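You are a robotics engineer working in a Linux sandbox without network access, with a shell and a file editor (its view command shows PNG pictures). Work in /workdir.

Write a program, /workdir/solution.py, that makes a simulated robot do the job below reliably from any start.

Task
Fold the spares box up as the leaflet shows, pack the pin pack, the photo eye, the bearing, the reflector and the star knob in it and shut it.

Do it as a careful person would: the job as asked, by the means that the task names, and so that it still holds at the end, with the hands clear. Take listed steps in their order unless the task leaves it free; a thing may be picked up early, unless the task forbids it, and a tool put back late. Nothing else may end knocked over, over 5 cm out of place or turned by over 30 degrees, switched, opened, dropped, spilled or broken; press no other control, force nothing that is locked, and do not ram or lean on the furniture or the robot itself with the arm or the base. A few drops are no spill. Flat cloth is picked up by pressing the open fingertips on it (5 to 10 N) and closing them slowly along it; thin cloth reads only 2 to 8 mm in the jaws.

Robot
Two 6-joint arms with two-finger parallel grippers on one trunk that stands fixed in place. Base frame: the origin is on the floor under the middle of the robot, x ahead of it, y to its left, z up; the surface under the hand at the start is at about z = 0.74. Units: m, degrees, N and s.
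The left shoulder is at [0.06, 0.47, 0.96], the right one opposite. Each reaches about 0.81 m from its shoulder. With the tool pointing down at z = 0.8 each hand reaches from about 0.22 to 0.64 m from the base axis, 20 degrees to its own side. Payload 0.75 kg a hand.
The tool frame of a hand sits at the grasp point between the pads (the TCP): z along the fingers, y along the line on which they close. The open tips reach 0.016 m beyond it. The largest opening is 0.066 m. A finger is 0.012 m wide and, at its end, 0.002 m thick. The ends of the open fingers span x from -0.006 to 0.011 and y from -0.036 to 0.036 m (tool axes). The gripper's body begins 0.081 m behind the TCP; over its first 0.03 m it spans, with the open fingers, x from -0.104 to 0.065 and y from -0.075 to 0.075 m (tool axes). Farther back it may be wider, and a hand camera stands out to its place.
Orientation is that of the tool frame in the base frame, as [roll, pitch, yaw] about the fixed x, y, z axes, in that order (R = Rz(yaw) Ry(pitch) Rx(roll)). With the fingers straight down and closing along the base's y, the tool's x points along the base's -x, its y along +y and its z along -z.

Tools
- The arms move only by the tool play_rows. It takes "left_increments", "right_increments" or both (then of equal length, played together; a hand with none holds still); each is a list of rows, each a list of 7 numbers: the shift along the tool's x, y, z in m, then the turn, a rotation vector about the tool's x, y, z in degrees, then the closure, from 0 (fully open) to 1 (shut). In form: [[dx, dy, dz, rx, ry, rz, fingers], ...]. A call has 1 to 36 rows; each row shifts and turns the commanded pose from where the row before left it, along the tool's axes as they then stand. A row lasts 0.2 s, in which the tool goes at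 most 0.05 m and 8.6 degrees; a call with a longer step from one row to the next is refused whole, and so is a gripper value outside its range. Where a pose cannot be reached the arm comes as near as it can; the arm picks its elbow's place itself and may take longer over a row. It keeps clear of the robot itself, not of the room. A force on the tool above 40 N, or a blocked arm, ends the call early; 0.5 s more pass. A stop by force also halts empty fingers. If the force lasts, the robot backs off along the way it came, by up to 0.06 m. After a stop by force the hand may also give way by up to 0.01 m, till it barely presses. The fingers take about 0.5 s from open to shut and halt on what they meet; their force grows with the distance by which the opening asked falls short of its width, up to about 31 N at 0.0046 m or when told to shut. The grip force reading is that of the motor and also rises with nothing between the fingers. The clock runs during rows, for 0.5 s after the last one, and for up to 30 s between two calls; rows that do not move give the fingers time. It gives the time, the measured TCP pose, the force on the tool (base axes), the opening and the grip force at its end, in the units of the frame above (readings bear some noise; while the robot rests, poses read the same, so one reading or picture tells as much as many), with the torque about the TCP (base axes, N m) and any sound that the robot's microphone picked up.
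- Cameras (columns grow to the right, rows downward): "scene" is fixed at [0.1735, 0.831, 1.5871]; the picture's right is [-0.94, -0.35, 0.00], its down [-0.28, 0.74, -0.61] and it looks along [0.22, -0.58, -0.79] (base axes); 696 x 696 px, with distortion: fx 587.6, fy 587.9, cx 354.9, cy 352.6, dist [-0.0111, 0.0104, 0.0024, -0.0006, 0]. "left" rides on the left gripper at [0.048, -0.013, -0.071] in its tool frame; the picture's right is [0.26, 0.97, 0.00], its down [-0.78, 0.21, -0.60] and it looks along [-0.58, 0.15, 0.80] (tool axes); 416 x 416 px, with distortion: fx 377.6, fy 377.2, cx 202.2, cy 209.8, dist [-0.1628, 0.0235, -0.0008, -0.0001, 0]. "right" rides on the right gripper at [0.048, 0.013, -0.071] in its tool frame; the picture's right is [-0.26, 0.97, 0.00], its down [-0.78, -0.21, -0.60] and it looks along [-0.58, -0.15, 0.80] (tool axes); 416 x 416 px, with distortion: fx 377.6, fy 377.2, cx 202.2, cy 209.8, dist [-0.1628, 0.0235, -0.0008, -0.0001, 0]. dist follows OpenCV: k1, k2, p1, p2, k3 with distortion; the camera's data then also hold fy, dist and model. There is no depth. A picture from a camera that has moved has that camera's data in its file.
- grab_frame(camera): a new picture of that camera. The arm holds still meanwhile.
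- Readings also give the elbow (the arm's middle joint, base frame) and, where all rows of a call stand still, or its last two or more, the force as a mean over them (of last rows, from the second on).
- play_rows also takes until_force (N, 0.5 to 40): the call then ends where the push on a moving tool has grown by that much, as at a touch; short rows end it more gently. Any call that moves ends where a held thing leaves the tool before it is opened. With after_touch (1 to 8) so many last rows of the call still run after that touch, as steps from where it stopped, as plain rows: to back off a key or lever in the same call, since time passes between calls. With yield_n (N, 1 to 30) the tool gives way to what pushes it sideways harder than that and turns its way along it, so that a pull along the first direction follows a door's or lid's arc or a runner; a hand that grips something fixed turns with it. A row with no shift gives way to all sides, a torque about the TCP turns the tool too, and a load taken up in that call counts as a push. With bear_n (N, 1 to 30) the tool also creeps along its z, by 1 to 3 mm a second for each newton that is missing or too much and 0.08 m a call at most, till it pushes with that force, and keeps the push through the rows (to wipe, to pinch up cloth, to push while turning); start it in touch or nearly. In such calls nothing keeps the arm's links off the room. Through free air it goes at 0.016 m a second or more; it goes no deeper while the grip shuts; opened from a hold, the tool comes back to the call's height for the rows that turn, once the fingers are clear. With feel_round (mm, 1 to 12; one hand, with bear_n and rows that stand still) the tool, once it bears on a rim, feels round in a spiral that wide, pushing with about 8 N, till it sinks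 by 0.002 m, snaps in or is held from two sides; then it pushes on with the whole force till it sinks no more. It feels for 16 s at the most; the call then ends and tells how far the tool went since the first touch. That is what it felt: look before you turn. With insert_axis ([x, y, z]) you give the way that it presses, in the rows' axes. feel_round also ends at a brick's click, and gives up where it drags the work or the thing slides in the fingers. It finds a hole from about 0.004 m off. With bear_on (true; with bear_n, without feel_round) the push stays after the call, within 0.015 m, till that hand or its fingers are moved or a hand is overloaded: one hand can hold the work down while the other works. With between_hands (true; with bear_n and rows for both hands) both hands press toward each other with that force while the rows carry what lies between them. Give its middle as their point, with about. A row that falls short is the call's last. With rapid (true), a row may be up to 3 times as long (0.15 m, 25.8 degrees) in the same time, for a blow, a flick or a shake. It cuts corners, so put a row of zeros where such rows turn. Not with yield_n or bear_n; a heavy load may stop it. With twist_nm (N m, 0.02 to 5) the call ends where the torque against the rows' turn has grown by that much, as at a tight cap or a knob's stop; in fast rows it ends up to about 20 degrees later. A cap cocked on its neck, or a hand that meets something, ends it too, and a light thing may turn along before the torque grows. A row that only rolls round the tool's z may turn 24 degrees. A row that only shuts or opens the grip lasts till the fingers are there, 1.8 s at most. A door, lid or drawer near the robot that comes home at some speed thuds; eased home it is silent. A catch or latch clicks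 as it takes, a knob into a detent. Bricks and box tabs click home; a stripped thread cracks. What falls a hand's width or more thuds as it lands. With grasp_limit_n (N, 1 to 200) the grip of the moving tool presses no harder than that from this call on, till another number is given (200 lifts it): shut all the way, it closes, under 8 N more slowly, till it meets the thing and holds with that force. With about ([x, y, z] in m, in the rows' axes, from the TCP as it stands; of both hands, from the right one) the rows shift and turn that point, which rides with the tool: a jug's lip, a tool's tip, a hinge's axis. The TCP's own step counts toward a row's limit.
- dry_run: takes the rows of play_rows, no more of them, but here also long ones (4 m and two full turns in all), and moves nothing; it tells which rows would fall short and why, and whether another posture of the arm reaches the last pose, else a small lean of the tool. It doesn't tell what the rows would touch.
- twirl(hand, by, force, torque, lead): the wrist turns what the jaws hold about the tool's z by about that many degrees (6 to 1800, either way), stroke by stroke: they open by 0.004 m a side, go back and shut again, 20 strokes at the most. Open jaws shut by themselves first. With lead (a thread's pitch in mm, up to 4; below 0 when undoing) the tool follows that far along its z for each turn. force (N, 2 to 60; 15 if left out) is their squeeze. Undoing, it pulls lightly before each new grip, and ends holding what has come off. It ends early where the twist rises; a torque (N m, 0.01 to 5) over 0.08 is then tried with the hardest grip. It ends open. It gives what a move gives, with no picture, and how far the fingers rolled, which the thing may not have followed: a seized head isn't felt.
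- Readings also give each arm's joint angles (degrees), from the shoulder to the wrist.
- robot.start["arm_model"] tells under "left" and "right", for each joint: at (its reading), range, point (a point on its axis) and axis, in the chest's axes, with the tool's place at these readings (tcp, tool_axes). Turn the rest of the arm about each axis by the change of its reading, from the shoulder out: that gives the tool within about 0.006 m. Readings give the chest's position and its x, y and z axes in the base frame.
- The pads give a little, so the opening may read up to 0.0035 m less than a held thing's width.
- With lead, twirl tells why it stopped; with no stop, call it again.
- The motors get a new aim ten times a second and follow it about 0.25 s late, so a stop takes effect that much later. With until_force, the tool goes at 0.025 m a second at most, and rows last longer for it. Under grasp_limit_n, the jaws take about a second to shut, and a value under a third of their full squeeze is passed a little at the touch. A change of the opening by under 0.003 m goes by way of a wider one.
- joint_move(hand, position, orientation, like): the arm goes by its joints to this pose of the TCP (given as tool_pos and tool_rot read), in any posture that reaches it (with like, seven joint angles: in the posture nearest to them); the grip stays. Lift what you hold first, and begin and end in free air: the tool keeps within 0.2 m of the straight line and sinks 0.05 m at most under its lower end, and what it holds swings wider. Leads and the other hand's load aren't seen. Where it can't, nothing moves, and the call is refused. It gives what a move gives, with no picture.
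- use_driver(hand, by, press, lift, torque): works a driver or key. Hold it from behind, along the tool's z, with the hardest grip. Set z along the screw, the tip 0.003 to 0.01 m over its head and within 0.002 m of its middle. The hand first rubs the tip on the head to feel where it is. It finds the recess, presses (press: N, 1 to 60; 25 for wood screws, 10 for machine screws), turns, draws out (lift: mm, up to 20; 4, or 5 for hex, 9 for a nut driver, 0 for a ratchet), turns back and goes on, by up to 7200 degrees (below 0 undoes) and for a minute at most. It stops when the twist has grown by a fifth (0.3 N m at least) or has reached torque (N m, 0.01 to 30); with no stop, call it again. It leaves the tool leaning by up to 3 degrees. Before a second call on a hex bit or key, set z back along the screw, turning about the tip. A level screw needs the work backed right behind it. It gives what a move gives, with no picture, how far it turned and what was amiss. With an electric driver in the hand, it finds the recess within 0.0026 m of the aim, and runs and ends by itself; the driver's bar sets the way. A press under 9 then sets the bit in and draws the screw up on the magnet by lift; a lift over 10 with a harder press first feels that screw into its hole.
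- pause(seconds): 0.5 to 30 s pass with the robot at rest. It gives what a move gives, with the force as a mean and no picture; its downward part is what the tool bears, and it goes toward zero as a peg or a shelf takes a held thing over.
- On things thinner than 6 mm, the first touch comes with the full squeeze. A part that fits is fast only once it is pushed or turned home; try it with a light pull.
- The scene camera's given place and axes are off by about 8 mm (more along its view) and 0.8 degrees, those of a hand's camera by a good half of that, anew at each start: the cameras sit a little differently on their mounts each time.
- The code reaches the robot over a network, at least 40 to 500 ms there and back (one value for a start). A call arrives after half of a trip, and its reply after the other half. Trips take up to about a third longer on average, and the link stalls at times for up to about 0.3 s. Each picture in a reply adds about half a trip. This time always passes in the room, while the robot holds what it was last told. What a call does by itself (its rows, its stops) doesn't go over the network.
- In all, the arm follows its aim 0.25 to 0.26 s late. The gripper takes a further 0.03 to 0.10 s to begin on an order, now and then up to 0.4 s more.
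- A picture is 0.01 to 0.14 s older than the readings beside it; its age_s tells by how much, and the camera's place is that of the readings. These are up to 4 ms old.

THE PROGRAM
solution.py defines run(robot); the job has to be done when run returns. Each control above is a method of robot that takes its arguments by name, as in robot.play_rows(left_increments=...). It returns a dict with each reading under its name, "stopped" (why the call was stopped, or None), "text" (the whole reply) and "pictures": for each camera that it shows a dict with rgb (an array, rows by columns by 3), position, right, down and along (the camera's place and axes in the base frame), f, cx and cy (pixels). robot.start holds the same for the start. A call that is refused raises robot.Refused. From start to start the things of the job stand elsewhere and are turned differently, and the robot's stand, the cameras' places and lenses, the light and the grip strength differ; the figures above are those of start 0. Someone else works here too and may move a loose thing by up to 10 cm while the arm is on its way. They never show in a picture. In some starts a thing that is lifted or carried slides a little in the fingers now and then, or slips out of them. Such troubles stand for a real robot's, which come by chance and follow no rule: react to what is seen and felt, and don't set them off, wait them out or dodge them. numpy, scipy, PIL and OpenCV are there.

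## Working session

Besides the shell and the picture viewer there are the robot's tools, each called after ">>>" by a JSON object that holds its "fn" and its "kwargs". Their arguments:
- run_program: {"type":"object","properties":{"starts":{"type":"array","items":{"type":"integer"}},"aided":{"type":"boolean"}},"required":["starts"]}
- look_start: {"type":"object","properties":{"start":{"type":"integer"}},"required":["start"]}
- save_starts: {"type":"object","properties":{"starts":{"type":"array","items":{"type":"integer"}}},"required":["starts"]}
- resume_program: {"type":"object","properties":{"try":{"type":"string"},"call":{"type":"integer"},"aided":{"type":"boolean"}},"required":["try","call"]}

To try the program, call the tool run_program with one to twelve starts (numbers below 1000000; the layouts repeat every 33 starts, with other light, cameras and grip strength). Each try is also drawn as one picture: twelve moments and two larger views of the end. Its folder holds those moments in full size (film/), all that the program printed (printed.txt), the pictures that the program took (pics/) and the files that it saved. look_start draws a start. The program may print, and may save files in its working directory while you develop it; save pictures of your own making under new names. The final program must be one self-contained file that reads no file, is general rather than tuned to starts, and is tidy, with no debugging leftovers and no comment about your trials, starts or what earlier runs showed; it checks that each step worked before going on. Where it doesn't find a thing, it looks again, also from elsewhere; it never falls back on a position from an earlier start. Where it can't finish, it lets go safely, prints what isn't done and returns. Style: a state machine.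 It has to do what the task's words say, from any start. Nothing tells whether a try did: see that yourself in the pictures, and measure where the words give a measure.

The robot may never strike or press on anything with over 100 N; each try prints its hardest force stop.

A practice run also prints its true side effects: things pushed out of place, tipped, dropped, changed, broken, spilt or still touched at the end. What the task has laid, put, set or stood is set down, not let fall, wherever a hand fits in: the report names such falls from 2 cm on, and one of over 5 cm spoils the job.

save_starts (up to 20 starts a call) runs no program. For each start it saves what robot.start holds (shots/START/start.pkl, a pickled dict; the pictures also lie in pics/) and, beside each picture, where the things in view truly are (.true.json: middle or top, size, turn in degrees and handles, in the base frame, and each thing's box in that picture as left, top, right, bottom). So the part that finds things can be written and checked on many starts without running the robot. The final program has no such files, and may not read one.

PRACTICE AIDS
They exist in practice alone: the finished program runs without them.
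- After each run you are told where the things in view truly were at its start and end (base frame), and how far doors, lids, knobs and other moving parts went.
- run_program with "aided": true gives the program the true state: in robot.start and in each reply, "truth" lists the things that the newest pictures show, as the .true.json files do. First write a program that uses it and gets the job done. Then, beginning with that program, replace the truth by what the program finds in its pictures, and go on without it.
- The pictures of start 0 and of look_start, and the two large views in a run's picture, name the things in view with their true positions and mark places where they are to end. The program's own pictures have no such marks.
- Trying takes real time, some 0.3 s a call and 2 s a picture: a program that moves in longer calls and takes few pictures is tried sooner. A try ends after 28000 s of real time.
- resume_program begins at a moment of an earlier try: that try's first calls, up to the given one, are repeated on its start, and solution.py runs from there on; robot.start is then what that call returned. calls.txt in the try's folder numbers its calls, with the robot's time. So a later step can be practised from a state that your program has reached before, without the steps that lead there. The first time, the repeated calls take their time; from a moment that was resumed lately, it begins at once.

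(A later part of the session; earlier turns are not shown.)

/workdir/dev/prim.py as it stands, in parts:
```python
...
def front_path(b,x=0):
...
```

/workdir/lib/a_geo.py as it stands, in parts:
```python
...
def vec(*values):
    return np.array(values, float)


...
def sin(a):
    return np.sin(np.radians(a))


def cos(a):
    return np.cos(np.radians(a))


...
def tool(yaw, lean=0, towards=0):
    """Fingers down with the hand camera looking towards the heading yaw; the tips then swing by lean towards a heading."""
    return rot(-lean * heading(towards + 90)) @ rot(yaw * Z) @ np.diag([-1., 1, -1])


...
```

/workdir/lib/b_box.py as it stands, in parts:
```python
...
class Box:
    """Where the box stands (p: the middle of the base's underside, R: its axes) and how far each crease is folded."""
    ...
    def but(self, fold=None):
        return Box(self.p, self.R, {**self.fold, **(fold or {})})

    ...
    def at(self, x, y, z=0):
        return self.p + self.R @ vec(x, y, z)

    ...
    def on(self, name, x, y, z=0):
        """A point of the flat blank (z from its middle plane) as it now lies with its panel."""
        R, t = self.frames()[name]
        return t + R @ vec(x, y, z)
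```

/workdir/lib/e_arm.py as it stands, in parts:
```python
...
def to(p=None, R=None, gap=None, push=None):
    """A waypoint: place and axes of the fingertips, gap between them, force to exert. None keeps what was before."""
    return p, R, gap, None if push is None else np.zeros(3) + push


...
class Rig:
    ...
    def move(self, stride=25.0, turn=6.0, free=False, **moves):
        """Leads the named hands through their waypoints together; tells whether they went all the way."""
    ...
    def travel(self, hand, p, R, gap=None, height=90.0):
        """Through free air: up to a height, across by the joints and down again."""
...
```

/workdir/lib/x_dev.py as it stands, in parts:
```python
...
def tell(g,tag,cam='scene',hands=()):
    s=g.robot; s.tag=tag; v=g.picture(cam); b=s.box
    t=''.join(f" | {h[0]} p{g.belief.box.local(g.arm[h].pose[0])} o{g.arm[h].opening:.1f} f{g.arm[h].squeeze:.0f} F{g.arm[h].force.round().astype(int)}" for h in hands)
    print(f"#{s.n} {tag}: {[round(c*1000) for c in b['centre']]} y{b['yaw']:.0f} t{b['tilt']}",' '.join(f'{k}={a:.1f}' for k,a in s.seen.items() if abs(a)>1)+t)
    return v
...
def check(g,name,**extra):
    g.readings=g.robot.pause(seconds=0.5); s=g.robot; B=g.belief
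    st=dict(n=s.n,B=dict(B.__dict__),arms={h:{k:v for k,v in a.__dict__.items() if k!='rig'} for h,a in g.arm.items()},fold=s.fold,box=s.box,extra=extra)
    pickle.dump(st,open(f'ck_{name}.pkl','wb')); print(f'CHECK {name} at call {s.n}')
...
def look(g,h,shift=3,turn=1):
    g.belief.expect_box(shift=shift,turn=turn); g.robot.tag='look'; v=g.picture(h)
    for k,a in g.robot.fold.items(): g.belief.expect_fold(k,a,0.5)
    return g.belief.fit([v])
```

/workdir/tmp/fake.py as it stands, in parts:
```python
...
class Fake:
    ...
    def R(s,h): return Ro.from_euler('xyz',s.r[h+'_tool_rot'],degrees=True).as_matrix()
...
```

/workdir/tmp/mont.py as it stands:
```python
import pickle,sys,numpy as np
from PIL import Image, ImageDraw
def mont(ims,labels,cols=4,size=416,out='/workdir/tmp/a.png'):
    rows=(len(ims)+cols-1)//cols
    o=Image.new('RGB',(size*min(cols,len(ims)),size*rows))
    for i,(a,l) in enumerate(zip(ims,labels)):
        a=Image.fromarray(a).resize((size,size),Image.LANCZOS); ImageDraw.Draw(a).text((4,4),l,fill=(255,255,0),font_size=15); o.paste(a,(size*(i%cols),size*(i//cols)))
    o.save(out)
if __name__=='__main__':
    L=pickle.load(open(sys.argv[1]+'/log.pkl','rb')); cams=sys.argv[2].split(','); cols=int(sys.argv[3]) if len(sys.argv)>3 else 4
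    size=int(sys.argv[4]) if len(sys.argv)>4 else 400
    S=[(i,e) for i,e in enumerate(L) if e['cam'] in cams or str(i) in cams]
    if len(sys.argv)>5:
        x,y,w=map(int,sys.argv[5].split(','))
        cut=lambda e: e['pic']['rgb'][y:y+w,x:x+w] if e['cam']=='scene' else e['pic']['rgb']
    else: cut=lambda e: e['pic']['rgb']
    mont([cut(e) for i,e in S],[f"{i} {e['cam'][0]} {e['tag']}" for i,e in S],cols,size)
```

>>> {"fn": "resume_program", "kwargs": {"try": "044_start31", "call": 506, "aided": true}}

```text
start 31: the program ran to its end; ended at 775 s after 92 calls; force stops 1, the hardest at 42 N; side effects: none; picture: runs/045_start31/film.png
truly, at the start (base frame, m): spares box middle [0.409, 0.27, 0.741], turned -12.0 degrees; pin pack middle [0.464, -0.107, 0.751], turned 67.0 degrees; spares box inside top [0.41, 0.272, 0.743], turned -12.0 degrees; photo eye middle [0.319, -0.023, 0.75], turned 149.0 degrees; bearing middle [0.56, -0.153, 0.748], turned -94.0 degrees; reflector middle [0.452, 0.03, 0.748], turned 21.0 degrees; star knob middle [0.312, 0.052, 0.752], turned 5.0 degrees; spares box left side middle [0.303, 0.294, 0.741], turned to 0.0 degrees (shut 90.0, open 0.0); spares box left front ear middle [0.281, 0.192, 0.741], turned to -0.0 degrees (shut 90.0, open 0.0); spares box front wall middle [0.387, 0.171, 0.741], turned to -0.0 degrees (shut 90.0, open 0.0); spares box wall top middle [0.382, 0.145, 0.741], turned to -0.0 degrees (shut 90.0, open 0.0); spares box inner wall middle [0.376, 0.12, 0.741], turned to 0.0 degrees (shut 90.0, open 0.0); spares box left back ear middle [0.325, 0.392, 0.741], turned to 0.0 degrees (shut 90.0, open 0.0); spares box back wall middle [0.431, 0.369, 0.741], turned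 to -0.0 degrees (shut 90.0, open 0.0); spares box right side middle [0.516, 0.246, 0.741], turned to 0.0 degrees (shut 90.0, open 0.0); spares box right front ear middle [0.493, 0.145, 0.741], turned to -0.0 degrees (shut 90.0, open 0.0)
truly, at the end (base frame, m): spares box middle [0.37, 0.016, 0.741], turned 2.0 degrees; pin pack middle [0.449, -0.289, 0.751], turned 90.0 degrees; spares box inside top [0.37, 0.018, 0.743], turned 2.0 degrees; photo eye middle [0.281, -0.281, 0.75], turned 89.0 degrees; bearing middle [0.56, -0.153, 0.748], turned -94.0 degrees; reflector middle [0.542, -0.292, 0.748], turned 91.0 degrees; star knob middle [0.359, -0.295, 0.752], turned -149.0 degrees; spares box inner wall middle [0.373, -0.081, 0.801], turned to 63.9 degrees (shut 90.0, open 0.0); spares box wall top middle [0.373, -0.092, 0.78], turned to 8.3 degrees (shut 90.0, open 0.0); spares box left front ear middle [0.309, -0.066, 0.769], turned to 79.0 degrees (shut 90.0, open 0.0); spares box front wall middle [0.373, -0.077, 0.759], turned to 51.9 degrees (shut 90.0, open 0.0); spares box right front ear middle [0.433, -0.061, 0.767], turned to 83.2 degrees (shut 90.0, open 0.0); spares box left side middle [0.28, 0.014, 0.764], turned to 79.1 degrees (shut 90.0, open 0.0); spares box right side middle [0.459, 0.019, 0.764], turned to 84.7 degrees (shut 90.0, open 0.0)
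truly, parts that move: spares box left side turns from 90 (shut) to 0 (open) degrees: 0 at the start, 0 to 85.4 on the way, 79.1 at the end; spares box left front ear turns from 90 (shut) to 0 (open) degrees: -0 at the start, -0 to 102.3 on the way, 79 at the end; spares box front wall turns from 90 (shut) to 0 (open) degrees: -0 at the start, -0.2 to 93 on the way, 51.9 at the end; spares box wall top turns from 90 (shut) to 0 (open) degrees: -0 at the start, -1.3 to 22.1 on the way, 8.3 at the end; spares box inner wall turns from 90 (shut) to 0 (open) degrees: 0 at the start, -0.1 to 122 on the way, 63.9 at the end; spares box left back ear turns from 90 (shut) to 0 (open) degrees: 0 at the start, -1 to 0 on the way, -0.9 at the end; spares box back wall turns from 90 (shut) to 0 (open) degrees: -0 at the start, -0.8 to 0.2 on the way, 0.1 at the end; spares box right side turns from 90 (shut) to 0 (open) degrees: 0 at the start, 0 to 84.8 on the way, 84.7 at the end
inner -0 r-1.6 o63.2 f15 F20 |27/27 -5.5 f12 F29 -> 3 [368, 12]
inner 3 r-0.8 o62.8 f15 F21 |30/30 -5.3 f11 F30 -> 5 [368, 13]
inner 5 r-1.3 o62.8 f15 F20 |31/32 -6.6 f11 F29 -> 7 [369, 14]
CHECK lifted at call 567
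apart 19.24396005780916 lowest 37.374557695157705
#572 enter: [369, 14, 741] y1 t0 inner=5.9 top=-1.3 side+=83.2 side-=79.1 back ear+=-6.7 front ear+=77.7 | r p[  -0.  -173.6    0.6] o0.0 f0 F[-6 -8  4]
#574 14: [370, 15, 741] y1 t0 inner=17.1 top=7.2 side+=83.2 side-=79.1 back ear+=-6.7 front ear+=77.7 | r p[   2.8 -169.2   15.2] o0.0 f0 F[ -1 -10  -2]
#576 37: [370, 16, 741] y1 t0 inner=33.9 top=14.9 front=11.3 side+=83.2 side-=79.0 front ear+=77.7 front ear-=77.7 back ear+=-6.7 | r p[   4.3 -150.4   46.3] o0.0 f0 F[-2 -7 -4]
#578 88: [370, 16, 741] y1 t0 inner=28.3 top=10.9 front=70.0 front ear+=84.8 front ear-=83.5 side+=79.9 side-=76.1 back ear+=-6.7 | r p[  2.6 -86.9  78.5] o0.0 f0 F[ -6 -10   3]
#580 T52: [370, 16, 741] y1 t0 inner=30.8 top=12.5 front=91.2 front ear+=94.2 front ear-=93.1 side+=79.8 side-=75.8 back ear+=-6.7 | r p[  2.2 -71.6  68.4] o30.4 f0 F[-4 -8  6]
#582 T100: [370, 16, 741] y1 t0 top=22.1 inner=55.4 front=93.0 front ear+=106.6 front ear-=102.3 side+=79.6 side-=76.8 back ear+=-6.7 | r p[  2.  -62.3  50.2] o39.6 f1 F[-4 -7 11]
#584 T148: [370, 16, 741] y1 t0 inner=79.1 top=12.9 front=92.5 front ear+=103.3 front ear-=100.9 side+=79.5 side-=78.7 back ear+=-6.7 | r p[  2.5 -61.2  48.2] o30.4 f18 F[ -9 -13  22]
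#586 T180: [370, 16, 741] y1 t0 inner=85.4 top=11.1 front=92.1 front ear+=101.0 front ear-=100.0 side+=80.1 side-=79.9 | r p[  2.5 -62.1  48. ] o29.6 f26 F[ -8 -10  24]
#588 squeezed: [370, 16, 741] y1 t0 top=8.4 inner=101.8 front=91.2 front ear+=97.1 front ear-=96.1 side+=83.2 side-=82.8 | r p[  3.2 -68.3  46.3] o18.0 f28 F[ -7 -10  27]
  MSG#589 stopped in row 4 (right hand): the force on the tool passed its limit at 42 N (the readings are from after the stop); the commanded pose is now the measured one
#590 pressed: [370, 16, 741] y2 t0 top=10.6 inner=122.0 front=90.5 front ear+=90.5 front ear-=90.4 side+=84.7 side-=84.5 | r p[  2.9 -72.8  45.5] o10.0 f28 F[-2 -1  1]
#592 released: [370, 16, 741] y2 t0 inner=63.9 side+=84.7 side-=79.1 top=8.3 back ear+=-6.7 front=51.9 front ear+=83.2
#597 front: [370, 16, 741] y2 t0 inner=63.9 top=8.3 front ear-=79.0 front=51.9 front ear+=83.2 side-=79.1 side+=84.7
CHECK front at call 598
```

```bash
cd /workdir && python - <<'E'
import pickle
L=pickle.load(open('runs/045_start31/log.pkl','rb'))
print([(i,e['cam'][0],e['tag']) for i,e in enumerate(L)])
E
python tmp/mont.py runs/045_start31 17,18,19,20,21,22,23,24,25,26,27,28 4 400
```

```text
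[(0, 'r', 'look'), (1, 's', 'look'), (2, 'r', 'look'), (3, 'r', 'inner'), (4, 'r', 'inner'), (5, 'r', 'look'), (6, 's', 'look'), (7, 'r', 'look'), (8, 'r', 'inner'), (9, 'r', 'inner'), (10, 'r', 'look'), (11, 's', 'look'), (12, 'r', 'look'), (13, 'r', 'inner'), (14, 'r', 'inner'), (15, 's', 'look'), (16, 'r', 'look'), (17, 'r', 'enter'), (18, 'r', '14'), (19, 'r', '37'), (20, 'r', '88'), (21, 'r', 'T52'), (22, 'r', 'T100'), (23, 'r', 'T148'), (24, 'r', 'T180'), (25, 'r', 'squeezed'), (26, 'r', 'pressed'), (27, 'r', 'released'), (28, 's', 'front')]
```

View /workdir/tmp/a.png

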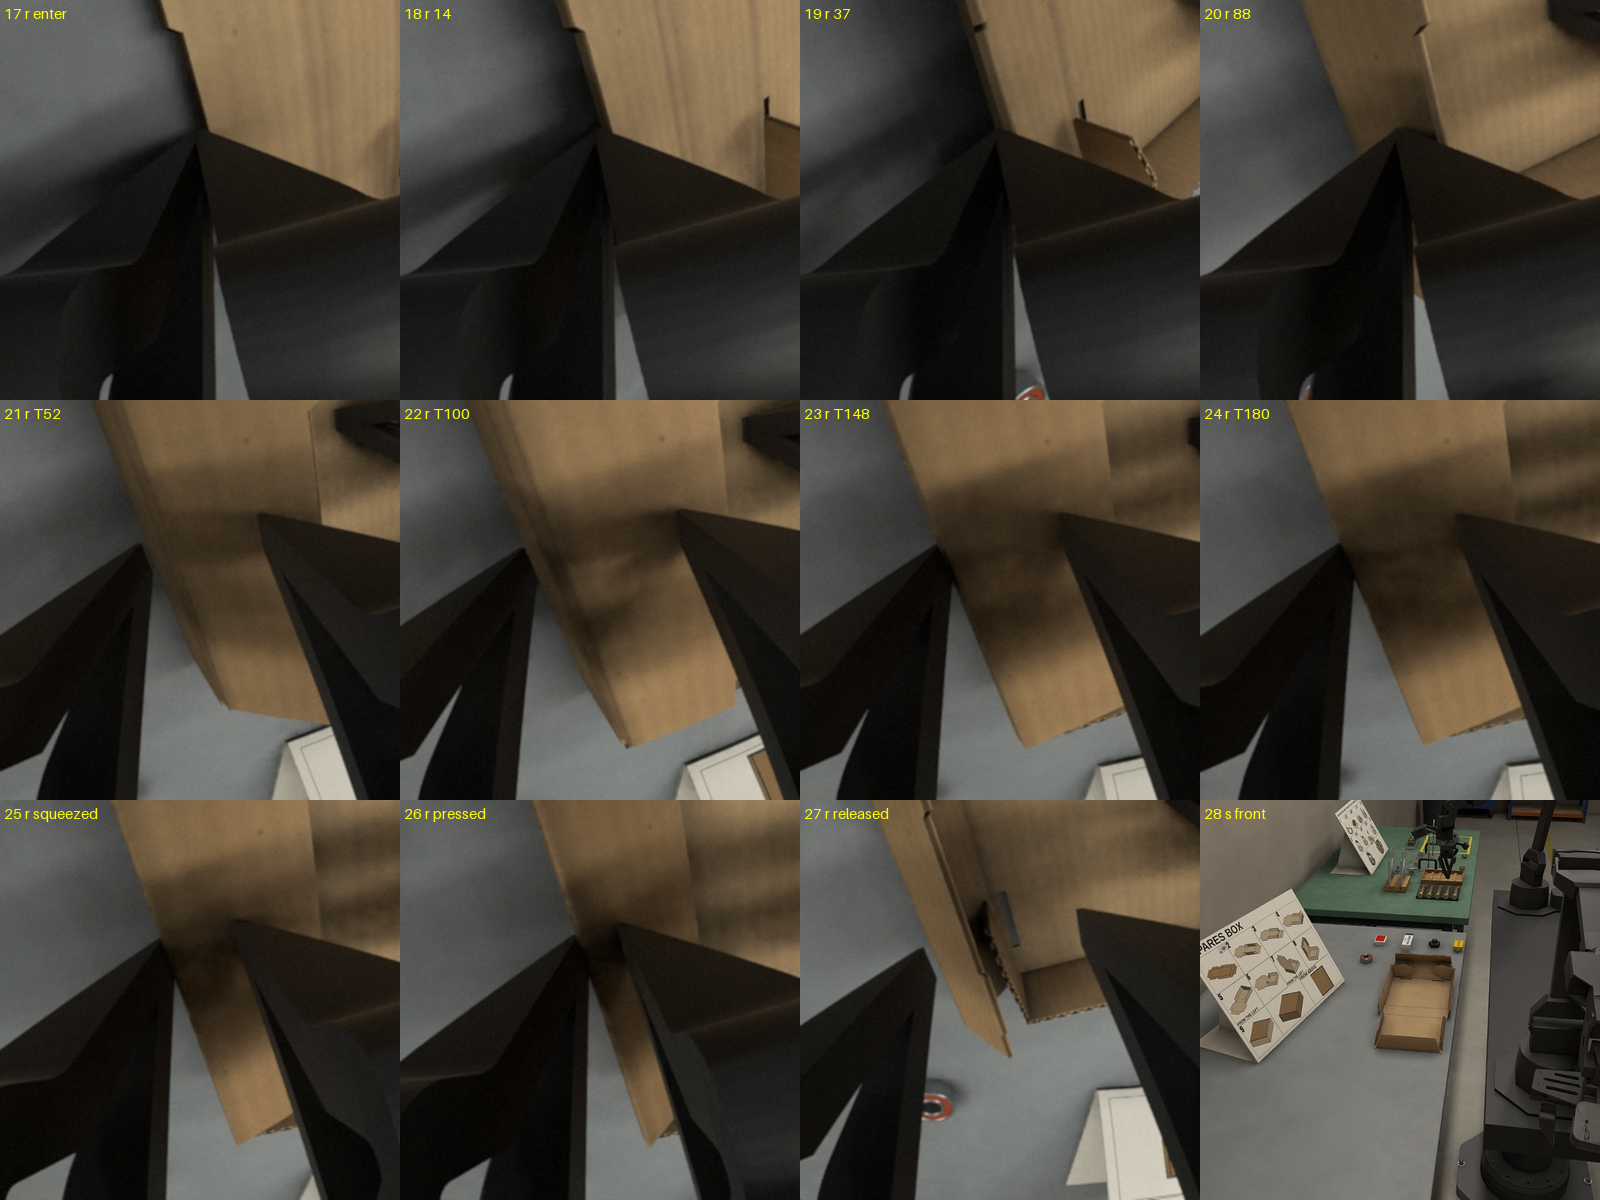

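View /workdir/runs/045_start31/film.png

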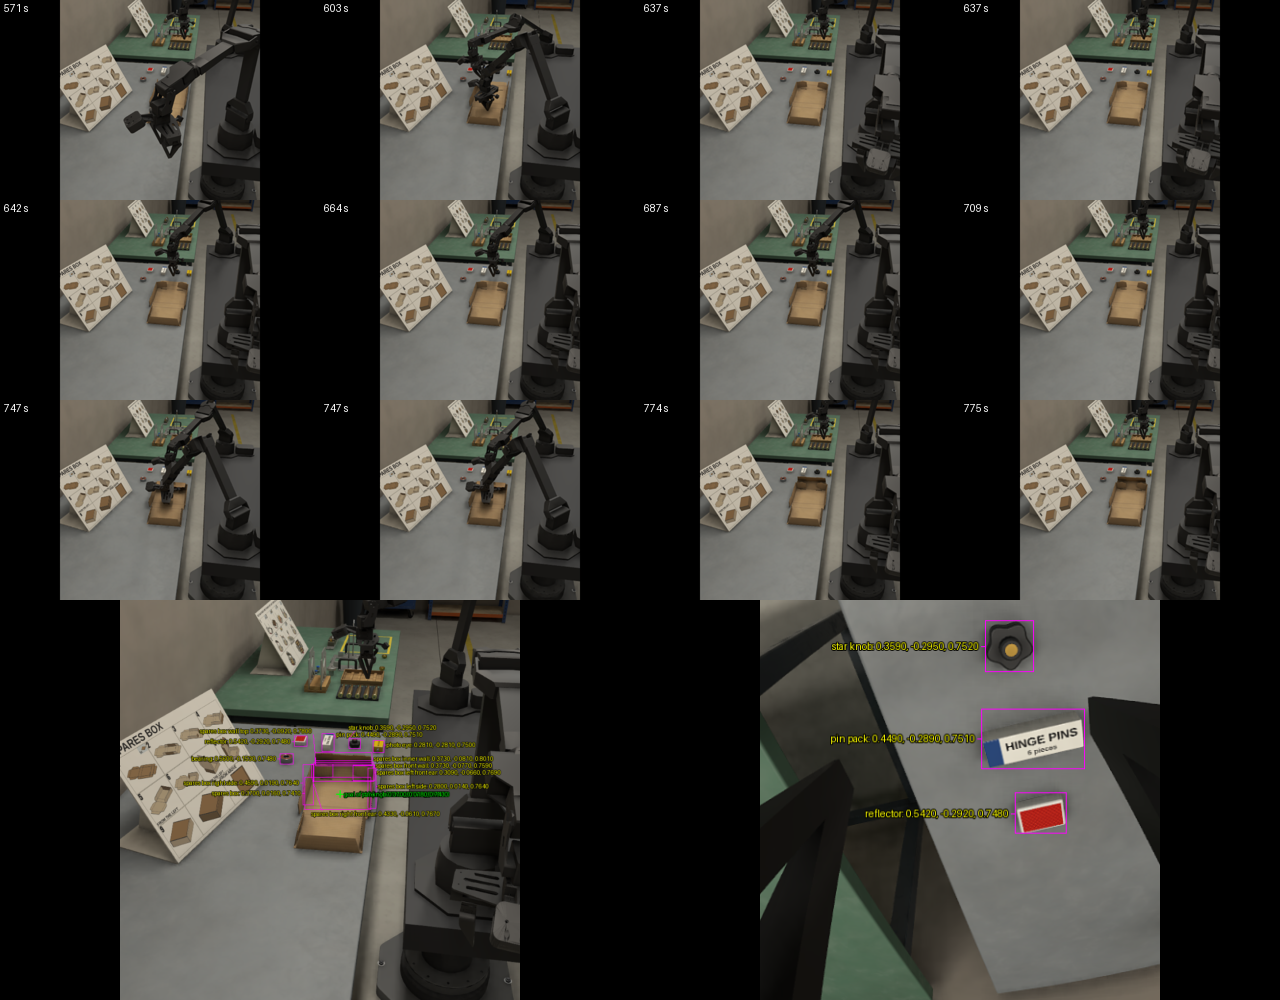

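```bash
cd /workdir && cat > dev/e22.py <<'E'
def main(g):
    h='right'; a=g.arm[h]; b=g.belief.box; rise,over=front_path(b)
    g.travel(h,rise[0][0]+40*Z,rise[0][1],0); look(g,h); b=g.belief.box; rise,over=front_path(b)
    g.move(right=[to(rise[0][0]+10*Z),rise[0]],stride=8,free=True)
    g.move(right=rise[1:],stride=8,turn=4,grasp_limit_n=200); tell(g,'88',h,[h]); check(g,'risen')
    def W(y,z,lean,gap,push=None): return to(b.at(0,y-gap/2*cos(lean),z-gap/2*sin(lean)),b.R@tool(0,lean,90),gap,push)
    flat=Box(np.zeros(3),np.eye(3)); over=[]
    for T in range(20,171,15):
        top=min(T/3,20); r=np.interp(T,[20,80],[26,37])
        p=flat.but({'front':90,'top':top,'inner':T-top}).on('inner',0,-131-r,-1.5); lean=np.interp(T,[80,155],[20,0])
        over.append(W(p[1],p[2],lean,max(0,(p[1]+np.interp(T,[100,150],[86,82]))/cos(lean)),-np.interp(T,[20,80],[0,6])*Z))
    for tag,ws in (('T50',over[:3]),('T95',over[3:6]),('T125',over[6:8]),('T155',over[8:10]),('T170',over[10:])):
        g.move(right=ws,stride=5,turn=4); tell(g,tag,h,[h])
    g.move(right=[W(-74,15,0,8,0),to(gap=0),to(),to()]); tell(g,'squeezed',h,[h]); check(g,'squeezed')
    g.move(right=[to(push=-10*Z),to(),to()]); tell(g,'pressed',h,[h])
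    g.move(right=[to(push=0),to(gap=40),to(),to(),to(a.p+60*Z)],free=True); tell(g,'released',h)
E
./mk e22.py 045_start31/ck_lifted && python tmp/fake.py 31 | tail -3
```

```text
#588 pressed: [369, 14, 742] y1 t0  | r p[-12.9 -84.    2.2] o0.0 f0 F[0 0 0]
#590 released: [369, 14, 742] y1 t0 
rows 83
```

>>> {"fn": "resume_program", "kwargs": {"try": "045_start31", "call": 567, "aided": true}}

```text
start 31: the program ran to its end; ended at 752 s after 23 calls; force stops 0; side effects: spares is still touched; picture: runs/046_start31/film.png
truly, at the start (base frame, m): spares box middle [0.409, 0.27, 0.741], turned -12.0 degrees; pin pack middle [0.464, -0.107, 0.751], turned 67.0 degrees; spares box inside top [0.41, 0.272, 0.743], turned -12.0 degrees; photo eye middle [0.319, -0.023, 0.75], turned 149.0 degrees; bearing middle [0.56, -0.153, 0.748], turned -94.0 degrees; reflector middle [0.452, 0.03, 0.748], turned 21.0 degrees; star knob middle [0.312, 0.052, 0.752], turned 5.0 degrees; spares box left side middle [0.303, 0.294, 0.741], turned to 0.0 degrees (shut 90.0, open 0.0); spares box left front ear middle [0.281, 0.192, 0.741], turned to -0.0 degrees (shut 90.0, open 0.0); spares box front wall middle [0.387, 0.171, 0.741], turned to -0.0 degrees (shut 90.0, open 0.0); spares box wall top middle [0.382, 0.145, 0.741], turned to -0.0 degrees (shut 90.0, open 0.0); spares box inner wall middle [0.376, 0.12, 0.741], turned to 0.0 degrees (shut 90.0, open 0.0); spares box left back ear middle [0.325, 0.392, 0.741], turned to 0.0 degrees (shut 90.0, open 0.0); spares box back wall middle [0.431, 0.369, 0.741], turned to -0.0 degrees (shut 90.0, open 0.0); spares box right side middle [0.516, 0.246, 0.741], turned to 0.0 degrees (shut 90.0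, open 0.0); spares box right front ear middle [0.493, 0.145, 0.741], turned to -0.0 degrees (shut 90.0, open 0.0)
truly, at the end (base frame, m): spares box middle [0.37, 0.015, 0.741], turned 1.0 degrees; pin pack middle [0.449, -0.289, 0.751], turned 90.0 degrees; spares box inside top [0.37, 0.017, 0.743], turned 1.0 degrees; photo eye middle [0.281, -0.281, 0.75], turned 89.0 degrees; bearing middle [0.56, -0.153, 0.748], turned -94.0 degrees; reflector middle [0.542, -0.292, 0.748], turned 91.0 degrees; spares box inner wall middle [0.372, -0.073, 0.794], turned to 68.9 degrees (shut 90.0, open 0.0); spares box wall top middle [0.372, -0.092, 0.78], turned to 31.0 degrees (shut 90.0, open 0.0); spares box back wall middle [0.368, 0.117, 0.741], turned to 0.2 degrees (shut 90.0, open 0.0); spares box front wall middle [0.372, -0.078, 0.759], turned to 51.0 degrees (shut 90.0, open 0.0); spares box left front ear middle [0.308, -0.067, 0.769], turned to 78.6 degrees (shut 90.0, open 0.0); spares box right front ear middle [0.432, -0.062, 0.766], turned to 83.4 degrees (shut 90.0, open 0.0); spares box right side middle [0.458, 0.017, 0.764], turned to 85.2 degrees (shut 90.0, open 0.0); spares box left side middle [0.279, 0.013, 0.764], turned to 79.1 degrees (shut 90.0, open 0.0); spares box right back ear middle [0.459, 0.118, 0.764], turned to -6.7 degrees (shut 90.0, open 0.0); spares box left back ear middle [0.276, 0.115, 0.763], turned to -0.9 degrees (shut 90.0, open 0.0)
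truly, parts that move: spares box left side turns from 90 (shut) to 0 (open) degrees: 0 at the start, 0 to 87.7 on the way, 79.1 at the end; spares box left front ear turns from 90 (shut) to 0 (open) degrees: -0 at the start, -0 to 104.7 on the way, 78.6 at the end; spares box front wall turns from 90 (shut) to 0 (open) degrees: -0 at the start, -0.2 to 92.8 on the way, 51 at the end; spares box wall top turns from 90 (shut) to 0 (open) degrees: -0 at the start, -1 to 59.1 on the way, 31 at the end; spares box inner wall turns from 90 (shut) to 0 (open) degrees: 0 at the start, -0.1 to 121.9 on the way, 68.9 at the end; spares box left back ear turns from 90 (shut) to 0 (open) degrees: 0 at the start, -1 to 0 on the way, -0.9 at the end; spares box back wall turns from 90 (shut) to 0 (open) degrees: -0 at the start, -0.1 to 0.2 on the way, 0.2 at the end; spares box right side turns from 90 (shut) to 0 (open) degrees: 0 at the start, 0 to 87.7 on the way, 85.2 at the end
#572 88: [370, 16, 741] y1 t0 inner=23.8 top=16.5 front=68.8 front ear+=84.5 front ear-=83.1 side+=79.9 side-=76.2 back ear+=-6.7 | r p[  3.8 -88.   77.3] o0.0 f0 F[-5 -9  3]
CHECK risen at call 573
#575 T50: [370, 16, 741] y1 t0 inner=23.6 top=16.6 front=90.9 front ear+=92.5 front ear-=93.5 side+=79.8 side-=75.8 back ear+=-6.7 | r p[  2.5 -75.8  68. ] o34.4 f0 F[-5 -8  5]
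#577 T95: [370, 16, 741] y1 t0 top=38.3 inner=44.1 front=92.8 front ear+=104.9 front ear-=104.7 side+=79.7 side-=79.6 back ear+=-6.7 | r p[  2.7 -67.6  47.1] o48.4 f0 F[-5 -8 12]
#579 T125: [370, 16, 741] y1 t0 top=36.0 inner=61.5 front=92.0 front ear+=102.7 front ear-=102.7 side+=82.2 side-=82.2 | r p[  3.1 -63.9  44.2] o38.4 f0 F[ -8 -11  21]
#581 T155: [370, 16, 741] y1 t0 top=39.6 inner=108.6 front=88.9 front ear+=89.5 front ear-=89.5 side+=85.4 side-=85.4 back ear+=-6.7 | r p[  2.1 -69.   25.6] o23.2 f3 F[-2 -5 11]
#583 T170: [370, 16, 741] y1 t0 inner=115.2 top=44.7 front=89.4 front ear+=89.5 front ear-=89.5 side+=86.3 side-=86.3 back ear+=-6.7 | r p[  2.1 -71.4  22.4] o17.2 f19 F[ 5  6 11]
#585 squeezed: [370, 16, 741] y1 t0 inner=121.8 top=57.1 front=90.6 front ear+=90.0 front ear-=90.0 side+=87.5 side-=87.5 back ear+=-6.7 | r p[  1.9 -75.3  20. ] o8.0 f22 F[ 7 12 -3]
CHECK squeezed at call 586
#588 pressed: [370, 16, 741] y1 t0 inner=120.2 top=59.1 front=90.6 front ear+=90.0 front ear-=90.0 side+=87.7 side-=87.7 back ear+=-6.7 | r p[  1.9 -75.4  19.7] o8.0 f22 F[ 4  6 15]
#590 released: [370, 15, 741] y1 t0 inner=68.9 top=31.0 front=51.0 front ear-=78.7 front ear+=83.4 side+=85.2 side-=79.1 back ear+=-6.7
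```

```bash
cd /workdir && cat > dev/e23.py <<'E'
def main(g):
    h='right'; a=g.arm[h]; b=g.belief.box
    def W(y,z,lean,outer,py=0,pz=0):
        gap=max(0,(y-outer)/cos(lean)); return to(b.at(0,y-gap/2*cos(lean),z-gap/2*sin(lean)),b.R@tool(0,lean,90),gap,b.R@vec(0,py,pz))
    for tag,ws in (('a',[W(-90,62,20,-90),W(-78,60,20,-78,6)]),('b',[W(-64,57,20,-88,6,-6)]),('c',[W(-56,49,15,-88,3,-10)]),('d',[W(-48,42,10,-88,0,-10),W(-42,35,5,-87,0,-8)]),
                   ('e',[W(-46,27,0,-85,0,-6),W(-55,19,0,-83,0,-4)]),('f',[W(-65,15,0,-82),W(-72,14,0,-81),to(gap=0),to(),to()])):
        g.move(right=ws,stride=4,turn=4); tell(g,tag,h,[h])
    check(g,'squeezed')
    for P in (10,20,28):
        g.move(right=[to(push=-P*Z),to(),to()]); tell(g,f'pressed {P}',h,[h])
    g.move(right=[to(push=0),to(gap=40),to(),to(),to(a.p+60*Z)],free=True); tell(g,'released',h); check(g,'front')
E
./mk e23.py 046_start31/ck_risen && python tmp/fake.py 31 | tail -2
```

```text
CHECK front at call 595
rows 56
```

>>> {"fn": "resume_program", "kwargs": {"try": "046_start31", "call": 573, "aided": true}}

```text
start 31: the program ran to its end; ended at 759 s after 22 calls; force stops 1, the hardest at 40 N; side effects: none; picture: runs/047_start31/film.png
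truly, at the start (base frame, m): spares box middle [0.409, 0.27, 0.741], turned -12.0 degrees; pin pack middle [0.464, -0.107, 0.751], turned 67.0 degrees; spares box inside top [0.41, 0.272, 0.743], turned -12.0 degrees; photo eye middle [0.319, -0.023, 0.75], turned 149.0 degrees; bearing middle [0.56, -0.153, 0.748], turned -94.0 degrees; reflector middle [0.452, 0.03, 0.748], turned 21.0 degrees; star knob middle [0.312, 0.052, 0.752], turned 5.0 degrees; spares box left side middle [0.303, 0.294, 0.741], turned to 0.0 degrees (shut 90.0, open 0.0); spares box left front ear middle [0.281, 0.192, 0.741], turned to -0.0 degrees (shut 90.0, open 0.0); spares box front wall middle [0.387, 0.171, 0.741], turned to -0.0 degrees (shut 90.0, open 0.0); spares box wall top middle [0.382, 0.145, 0.741], turned to -0.0 degrees (shut 90.0, open 0.0); spares box inner wall middle [0.376, 0.12, 0.741], turned to 0.0 degrees (shut 90.0, open 0.0); spares box left back ear middle [0.325, 0.392, 0.741], turned to 0.0 degrees (shut 90.0, open 0.0); spares box back wall middle [0.431, 0.369, 0.741], turned to -0.0 degrees (shut 90.0, open 0.0); spares box right side middle [0.516, 0.246, 0.741], turned to 0.0 degrees (shut 90.0, open 0.0); spares box right front ear middle [0.493, 0.145, 0.741], turned to -0.0 degrees (shut 90.0, open 0.0)
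truly, at the end (base frame, m): spares box middle [0.373, 0.02, 0.741], turned 1.0 degrees; pin pack middle [0.449, -0.289, 0.751], turned 90.0 degrees; spares box inside top [0.373, 0.022, 0.743], turned 1.0 degrees; photo eye middle [0.281, -0.281, 0.75], turned 89.0 degrees; bearing middle [0.56, -0.153, 0.748], turned -94.0 degrees; reflector middle [0.542, -0.292, 0.748], turned 91.0 degrees; spares box inner wall middle [0.376, -0.069, 0.794], turned to 69.7 degrees (shut 90.0, open 0.0); spares box wall top middle [0.376, -0.088, 0.78], turned to 30.8 degrees (shut 90.0, open 0.0); spares box back wall middle [0.371, 0.122, 0.742], turned to 0.0 degrees (shut 90.0, open 0.0); spares box front wall middle [0.376, -0.073, 0.759], turned to 51.1 degrees (shut 90.0, open 0.0); spares box right side middle [0.462, 0.022, 0.764], turned to 85.2 degrees (shut 90.0, open 0.0); spares box left side middle [0.283, 0.018, 0.764], turned to 79.1 degrees (shut 90.0, open 0.0); spares box left front ear middle [0.312, -0.063, 0.769], turned to 78.7 degrees (shut 90.0, open 0.0); spares box right front ear middle [0.435, -0.057, 0.766], turned to 83.4 degrees (shut 90.0, open 0.0); spares box left back ear middle [0.28, 0.119, 0.763], turned to -0.9 degrees (shut 90.0, open 0.0); spares box right back ear middle [0.462, 0.123, 0.764], turned to -6.7 degrees (shut 90.0, open 0.0)
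truly, parts that move: spares box left side turns from 90 (shut) to 0 (open) degrees: 0 at the start, 0 to 87.6 on the way, 79.1 at the end; spares box left front ear turns from 90 (shut) to 0 (open) degrees: -0 at the start, -0 to 109.5 on the way, 78.7 at the end; spares box front wall turns from 90 (shut) to 0 (open) degrees: -0 at the start, -0 to 93.3 on the way, 51.1 at the end; spares box wall top turns from 90 (shut) to 0 (open) degrees: -0 at the start, -0 to 58.1 on the way, 30.8 at the end; spares box inner wall turns from 90 (shut) to 0 (open) degrees: 0 at the start, 0 to 123.2 on the way, 69.7 at the end; spares box left back ear turns from 90 (shut) to 0 (open) degrees: 0 at the start, -0.9 to 0 on the way, -0.9 at the end; spares box back wall turns from 90 (shut) to 0 (open) degrees: -0 at the start, -0.6 to 0.2 on the way, 0 at the end; spares box right side turns from 90 (shut) to 0 (open) degrees: 0 at the start, 0 to 87.6 on the way, 85.2 at the end
#575 a: [370, 16, 741] y1 t0 inner=17.2 top=11.8 front=87.9 front ear-=89.0 front ear+=89.1 side+=79.8 side-=75.6 back ear+=-6.7 | r p[ -1.9 -73.9  66.6] o0.0 f0 F[-4 -9  2]
#577 b: [370, 16, 741] y1 t0 inner=29.8 top=24.3 front=93.0 front ear-=101.3 front ear+=106.6 side+=79.6 side-=75.5 back ear+=-6.7 | r p[ -2.5 -69.6  58.5] o25.6 f1 F[-3 -7  8]
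#579 c: [370, 16, 741] y1 t0 top=45.7 inner=32.7 front=93.3 front ear-=108.8 front ear+=108.5 side+=79.8 side-=79.7 back ear+=-6.7 | r p[ -2.3 -68.2  49.1] o33.2 f2 F[-3 -5 14]
  MSG#580 stopped in row 4 (right hand): the force on the tool passed its limit at 40 N (the readings are from after the stop); the commanded pose is now the measured one
#581 d: [371, 17, 741] y2 t0 top=47.0 inner=36.2 front=93.1 front ear-=109.5 front ear+=109.3 side+=80.9 side-=80.9 back ear+=-6.7 | r p[ -1.  -72.8  49.3] o46.0 f0 F[4 4 4]
#583 e: [375, 24, 741] y2 t0 top=44.3 inner=79.7 front=90.8 front ear-=93.6 front ear+=93.6 side-=84.0 side+=84.1 back ear+=-6.7 | r p[  5.1 -59.2  37.7] o28.4 f0 F[ 0  1 11]
#585 f: [375, 24, 741] y2 t0 top=41.7 inner=108.8 front=88.9 front ear-=89.5 front ear+=89.5 side-=85.5 side+=85.5 back ear+=-6.7 | r p[  4.9 -64.6  35.8] o15.2 f22 F[ 5 10  2]
CHECK squeezed at call 586
#588 pressed 10: [375, 24, 742] y2 t0 top=47.4 inner=123.2 front=90.5 front ear-=89.9 front ear+=89.9 side-=87.1 side+=87.1 back ear+=-6.7 | r p[  5.1 -66.5  34.2] o9.2 f28 F[ 0  1 18]
#590 pressed 20: [375, 24, 742] y2 t0 top=55.4 inner=121.6 front=90.6 front ear-=90.0 front ear+=90.0 side-=87.5 side+=87.5 back ear+=-6.7 | r p[  5.1 -66.8  33.1] o8.0 f28 F[ 5  6 27]
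#592 pressed 28: [375, 24, 742] y2 t0 top=58.1 inner=120.5 front=90.6 front ear-=90.0 front ear+=90.0 side-=87.6 side+=87.6 back ear+=-6.7 | r p[  5.1 -67.1  32.7] o8.0 f28 F[-4 -5 32]
#594 released: [373, 20, 741] y1 t0 inner=69.7 top=30.8 front=51.1 side+=85.2 side-=79.1 front ear-=78.7 front ear+=83.4 back ear+=-6.7
CHECK front at call 595
```

```bash
cd /workdir && grep -h "flat" runs/03[6-9]*/printed.txt runs/040*/printed.txt | tail -40; cat runs/040_start31/printed.txt; cat dev/e18.py dev/e19.py dev/e20.py
```

```text
side+ 73 flat 142 o28/27 f4 F20 -> 85 [361, 278]
side- 70 flat 135 o29/26 f0 F4 -> 79 [370, 276]
flap 50 flat 167 o15/17 f0 F22 -> 100 [369, 273]
wing+ 74 flat 168 o17/18 f0 F18 -> 100 [344, 270]
wing- 49 flat 165 o16/17 f0 F24 -> 99 [351, 269]
side+ 71 flat 136 o26/27 f0 F18 -> 79 [341, 273]
flap 75 flat 168 o17/19 f0 F19 -> 100 [337, 251]
wing+ 73 flat 168 o17/18 f0 F14 -> 101 [311, 250]
wing- 54 flat 164 o17/18 f0 F20 -> 97 [322, 247]
cal left [336.2 248.7 107.8] True (207, 13) [-0.6 -0.2  0.   2.6 -0.6  1.1] [ 6.1 -2.  -3.4]
cal left [329.  168.8 109. ] True (216, 42) [-0.7 -0.2  0.1  2.7 -0.9  1. ] [ 6.5 -2.2 -3.4]
cal left [412.7 272.1 109.2] True (193, 66) [-0.7 -0.2  0.3  2.7 -1.3  1.1] [ 6.3 -2.4 -3.3]
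side+ 0 r-3.4 o64.4 f16 F23 |7/28 -11.5 f0 F22 -> 7 [402, 272]
  MSG#36 stopped in row 24 (left hand): the force on the tool passed its limit at 40 N (the readings are from after the stop); the commanded pose is now the measured one
side+ 7 r-1.0 o63.6 f10 F23 |31/68 -18.5 f6 F1 -> 21 [384, 273]
side+ 21 r-1.0 o64.0 f12 F20 |78/87 -10.0 f4 F19 -> 39 [369, 275]
side+ 39 r-1.0 |135/135 -2.3 f0 F24 -> 73 [365, 276]
side+ 73 flat 142 o28/27 f4 F20 -> 85 [361, 278]
side- 0 r-6.6 o60.8 f16 F21 |27/27 -1.4 f16 F31 -> 10 [361, 277]
side- 10 r-1.0 o60.8 f10 F17 |69/69 -2.6 f10 F34 -> 34 [361, 277]
side- 34 r-1.0 |133/135 -2.3 f0 F30 -> 70 [361, 276]
  MSG#131 stopped in row 23 (left hand): the held thing left the tool; the commanded pose is now the measured one
side- 70 flat 135 o29/26 f0 F4 -> 79 [370, 276]
flap 0 r-1.9 o61.6 f16 F26 |28/27 -2.1 f15 F28 -> 11 [369, 275]
flap 11 r-1.0 o63.2 f10 F23 |102/86 -7.4 f2 F17 -> 50 [369, 275]
flap 50 flat 167 o15/17 f0 F22 -> 100 [369, 273]
wing+ 0 r-2.3 o63.6 f16 F24 |28/28 -1.9 f15 F24 -> 11 [362, 273]
wing+ 11 r-0.6 o64.4 f11 F20 |81/90 -16.8 f8 F22 -> 39 [353, 272]
wing+ 39 r-1.0 |137/135 -3.3 f0 F24 -> 74 [349, 271]
wing+ 74 flat 168 o17/18 f0 F18 -> 100 [344, 270]
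wing- 1 r-6.6 o60.4 f14 F16 |26/28 -4.5 f9 F15 -> 10 [344, 271]
  MSG#267 stopped in row 2 (left hand): the held thing left the tool; the commanded pose is now the measured one
wing- 10 r-1.0 o60.8 f9 F22 |84/83 -2.1 f10 F33 -> 49 [348, 270]
wing- 49 flat 165 o16/17 f0 F24 -> 99 [351, 269]
CHECK creased at call 283
def trial(g,h,name,N,P=21,along=0):
    a=g.arm[h]; c=crease_of(g,h,name,along); r0=-1.7; inside=63.5-c.length; f0=foldof(g,name)
    c=approach(g,h,name,along,inside,r0)
    g.move(**{h:[c.inner(-inside,6,r0,66)]}); g.move(**{h:[c.inner(-inside,3,r0,66),to(push=-P*Z)]},stride=4)
    tq=lambda: np.array(g.readings[h+'_wrist_torque'])@heading(c.heading+90)
    while tq()>0.1 and r0>-6: r0-=0.7; g.move(**{h:[c.inner(-inside,3,r0,66)]})
    while tq()<0.35 and r0<2: r0+=0.35; g.move(**{h:[c.inner(-inside,3,r0,66)]})
    g.move(**{h:[c.inner(-inside,3,r0,63,52),to(),to()]},grasp_limit_n=N); log=f'{name} N{N} {f0:.1f} r{r0:.1f} o{a.opening:.1f} f{a.squeeze:.0f} tq{tq():.1f}'
    g.robot.tag=name; g.picture(h)
    for d in (1,2,3,4,6,9):
        g.move(**{h:[c.inner(-inside,3,r0+d,63,52)]}); g.picture(h); log+=f' |{foldof(g,name):.1f} {a.opening:.1f} {tq():.1f}'
        if a.opening<55: break
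    g.move(**{h:[c.inner(-inside,3,r0+d,66,66),to(),c.inner(-inside,3,0,66,66,0),c.inner(-inside,70,0,66)]},free=True)
    g.picture(h); print(log,f'-> {foldof(g,name):.1f}')
def main(g):
    calibrate(g,['left']); Ns=[8,13,22]; k=0
    for name in ('flap','wing+','side-','side+'):
        for n in range(3):
            trial(g,'left',name,Ns[(k+n)%3])
            if foldof(g,name)>3: break
        k+=1
def body(g,h,p,R):
    p0,R0=g.arm[h].aim
    row=[float(v) for v in (*((p-16*R[:,2]-p0+16*R0[:,2])@R0/1000),*rotvec(R0.T@R),0)]
    t=g.robot.r.dry_run(**{h+'_increments':[row]})['text']; return t
def main(g):
    print(body(g,'left',vec(230,200,3),tool(-90))[:600])
    for yaw,z,lean in ((-90,3,0),(-90,40,0),(-90,3,-15),(0,3,0),(180,3,0),(-45,3,0)):
        out=[]
        for y in (0,150,300,450):
            lo,hi=180,340
            for k in range(6):
                x=(lo+hi)/2
                if 'body' in body(g,'left',vec(x,y,z),tool(yaw,-lean,180)): lo=x
                else: hi=x
            out.append(round(hi))
        print(yaw,z,lean,out)
    calibrate(g,['right'])
    for n,d in (('pin pack',(450,-290)),('photo eye',(280,-280)),('star knob',(360,-300)),('reflector',(540,-290)),('bearing',(600,-220))):
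        g.picture('scene')
        if n!='bearing': shift_part(g,'right',n,vec(*d,0))
    rest(g,'right'); check(g,'parked'); carry(g,'left','side+',55,vec(370,10,0),0); rest(g,'left'); tell(g,'end'); check(g,'carried')
def main(g):
    look(g,'scene'); press_at(g,'left',0,150,tool(-30),15)
    ear(g,'right',-1,1); ear(g,'right',-1,-1); rest(g,'right'); tell(g,'ears'); check(g,'ears')
```

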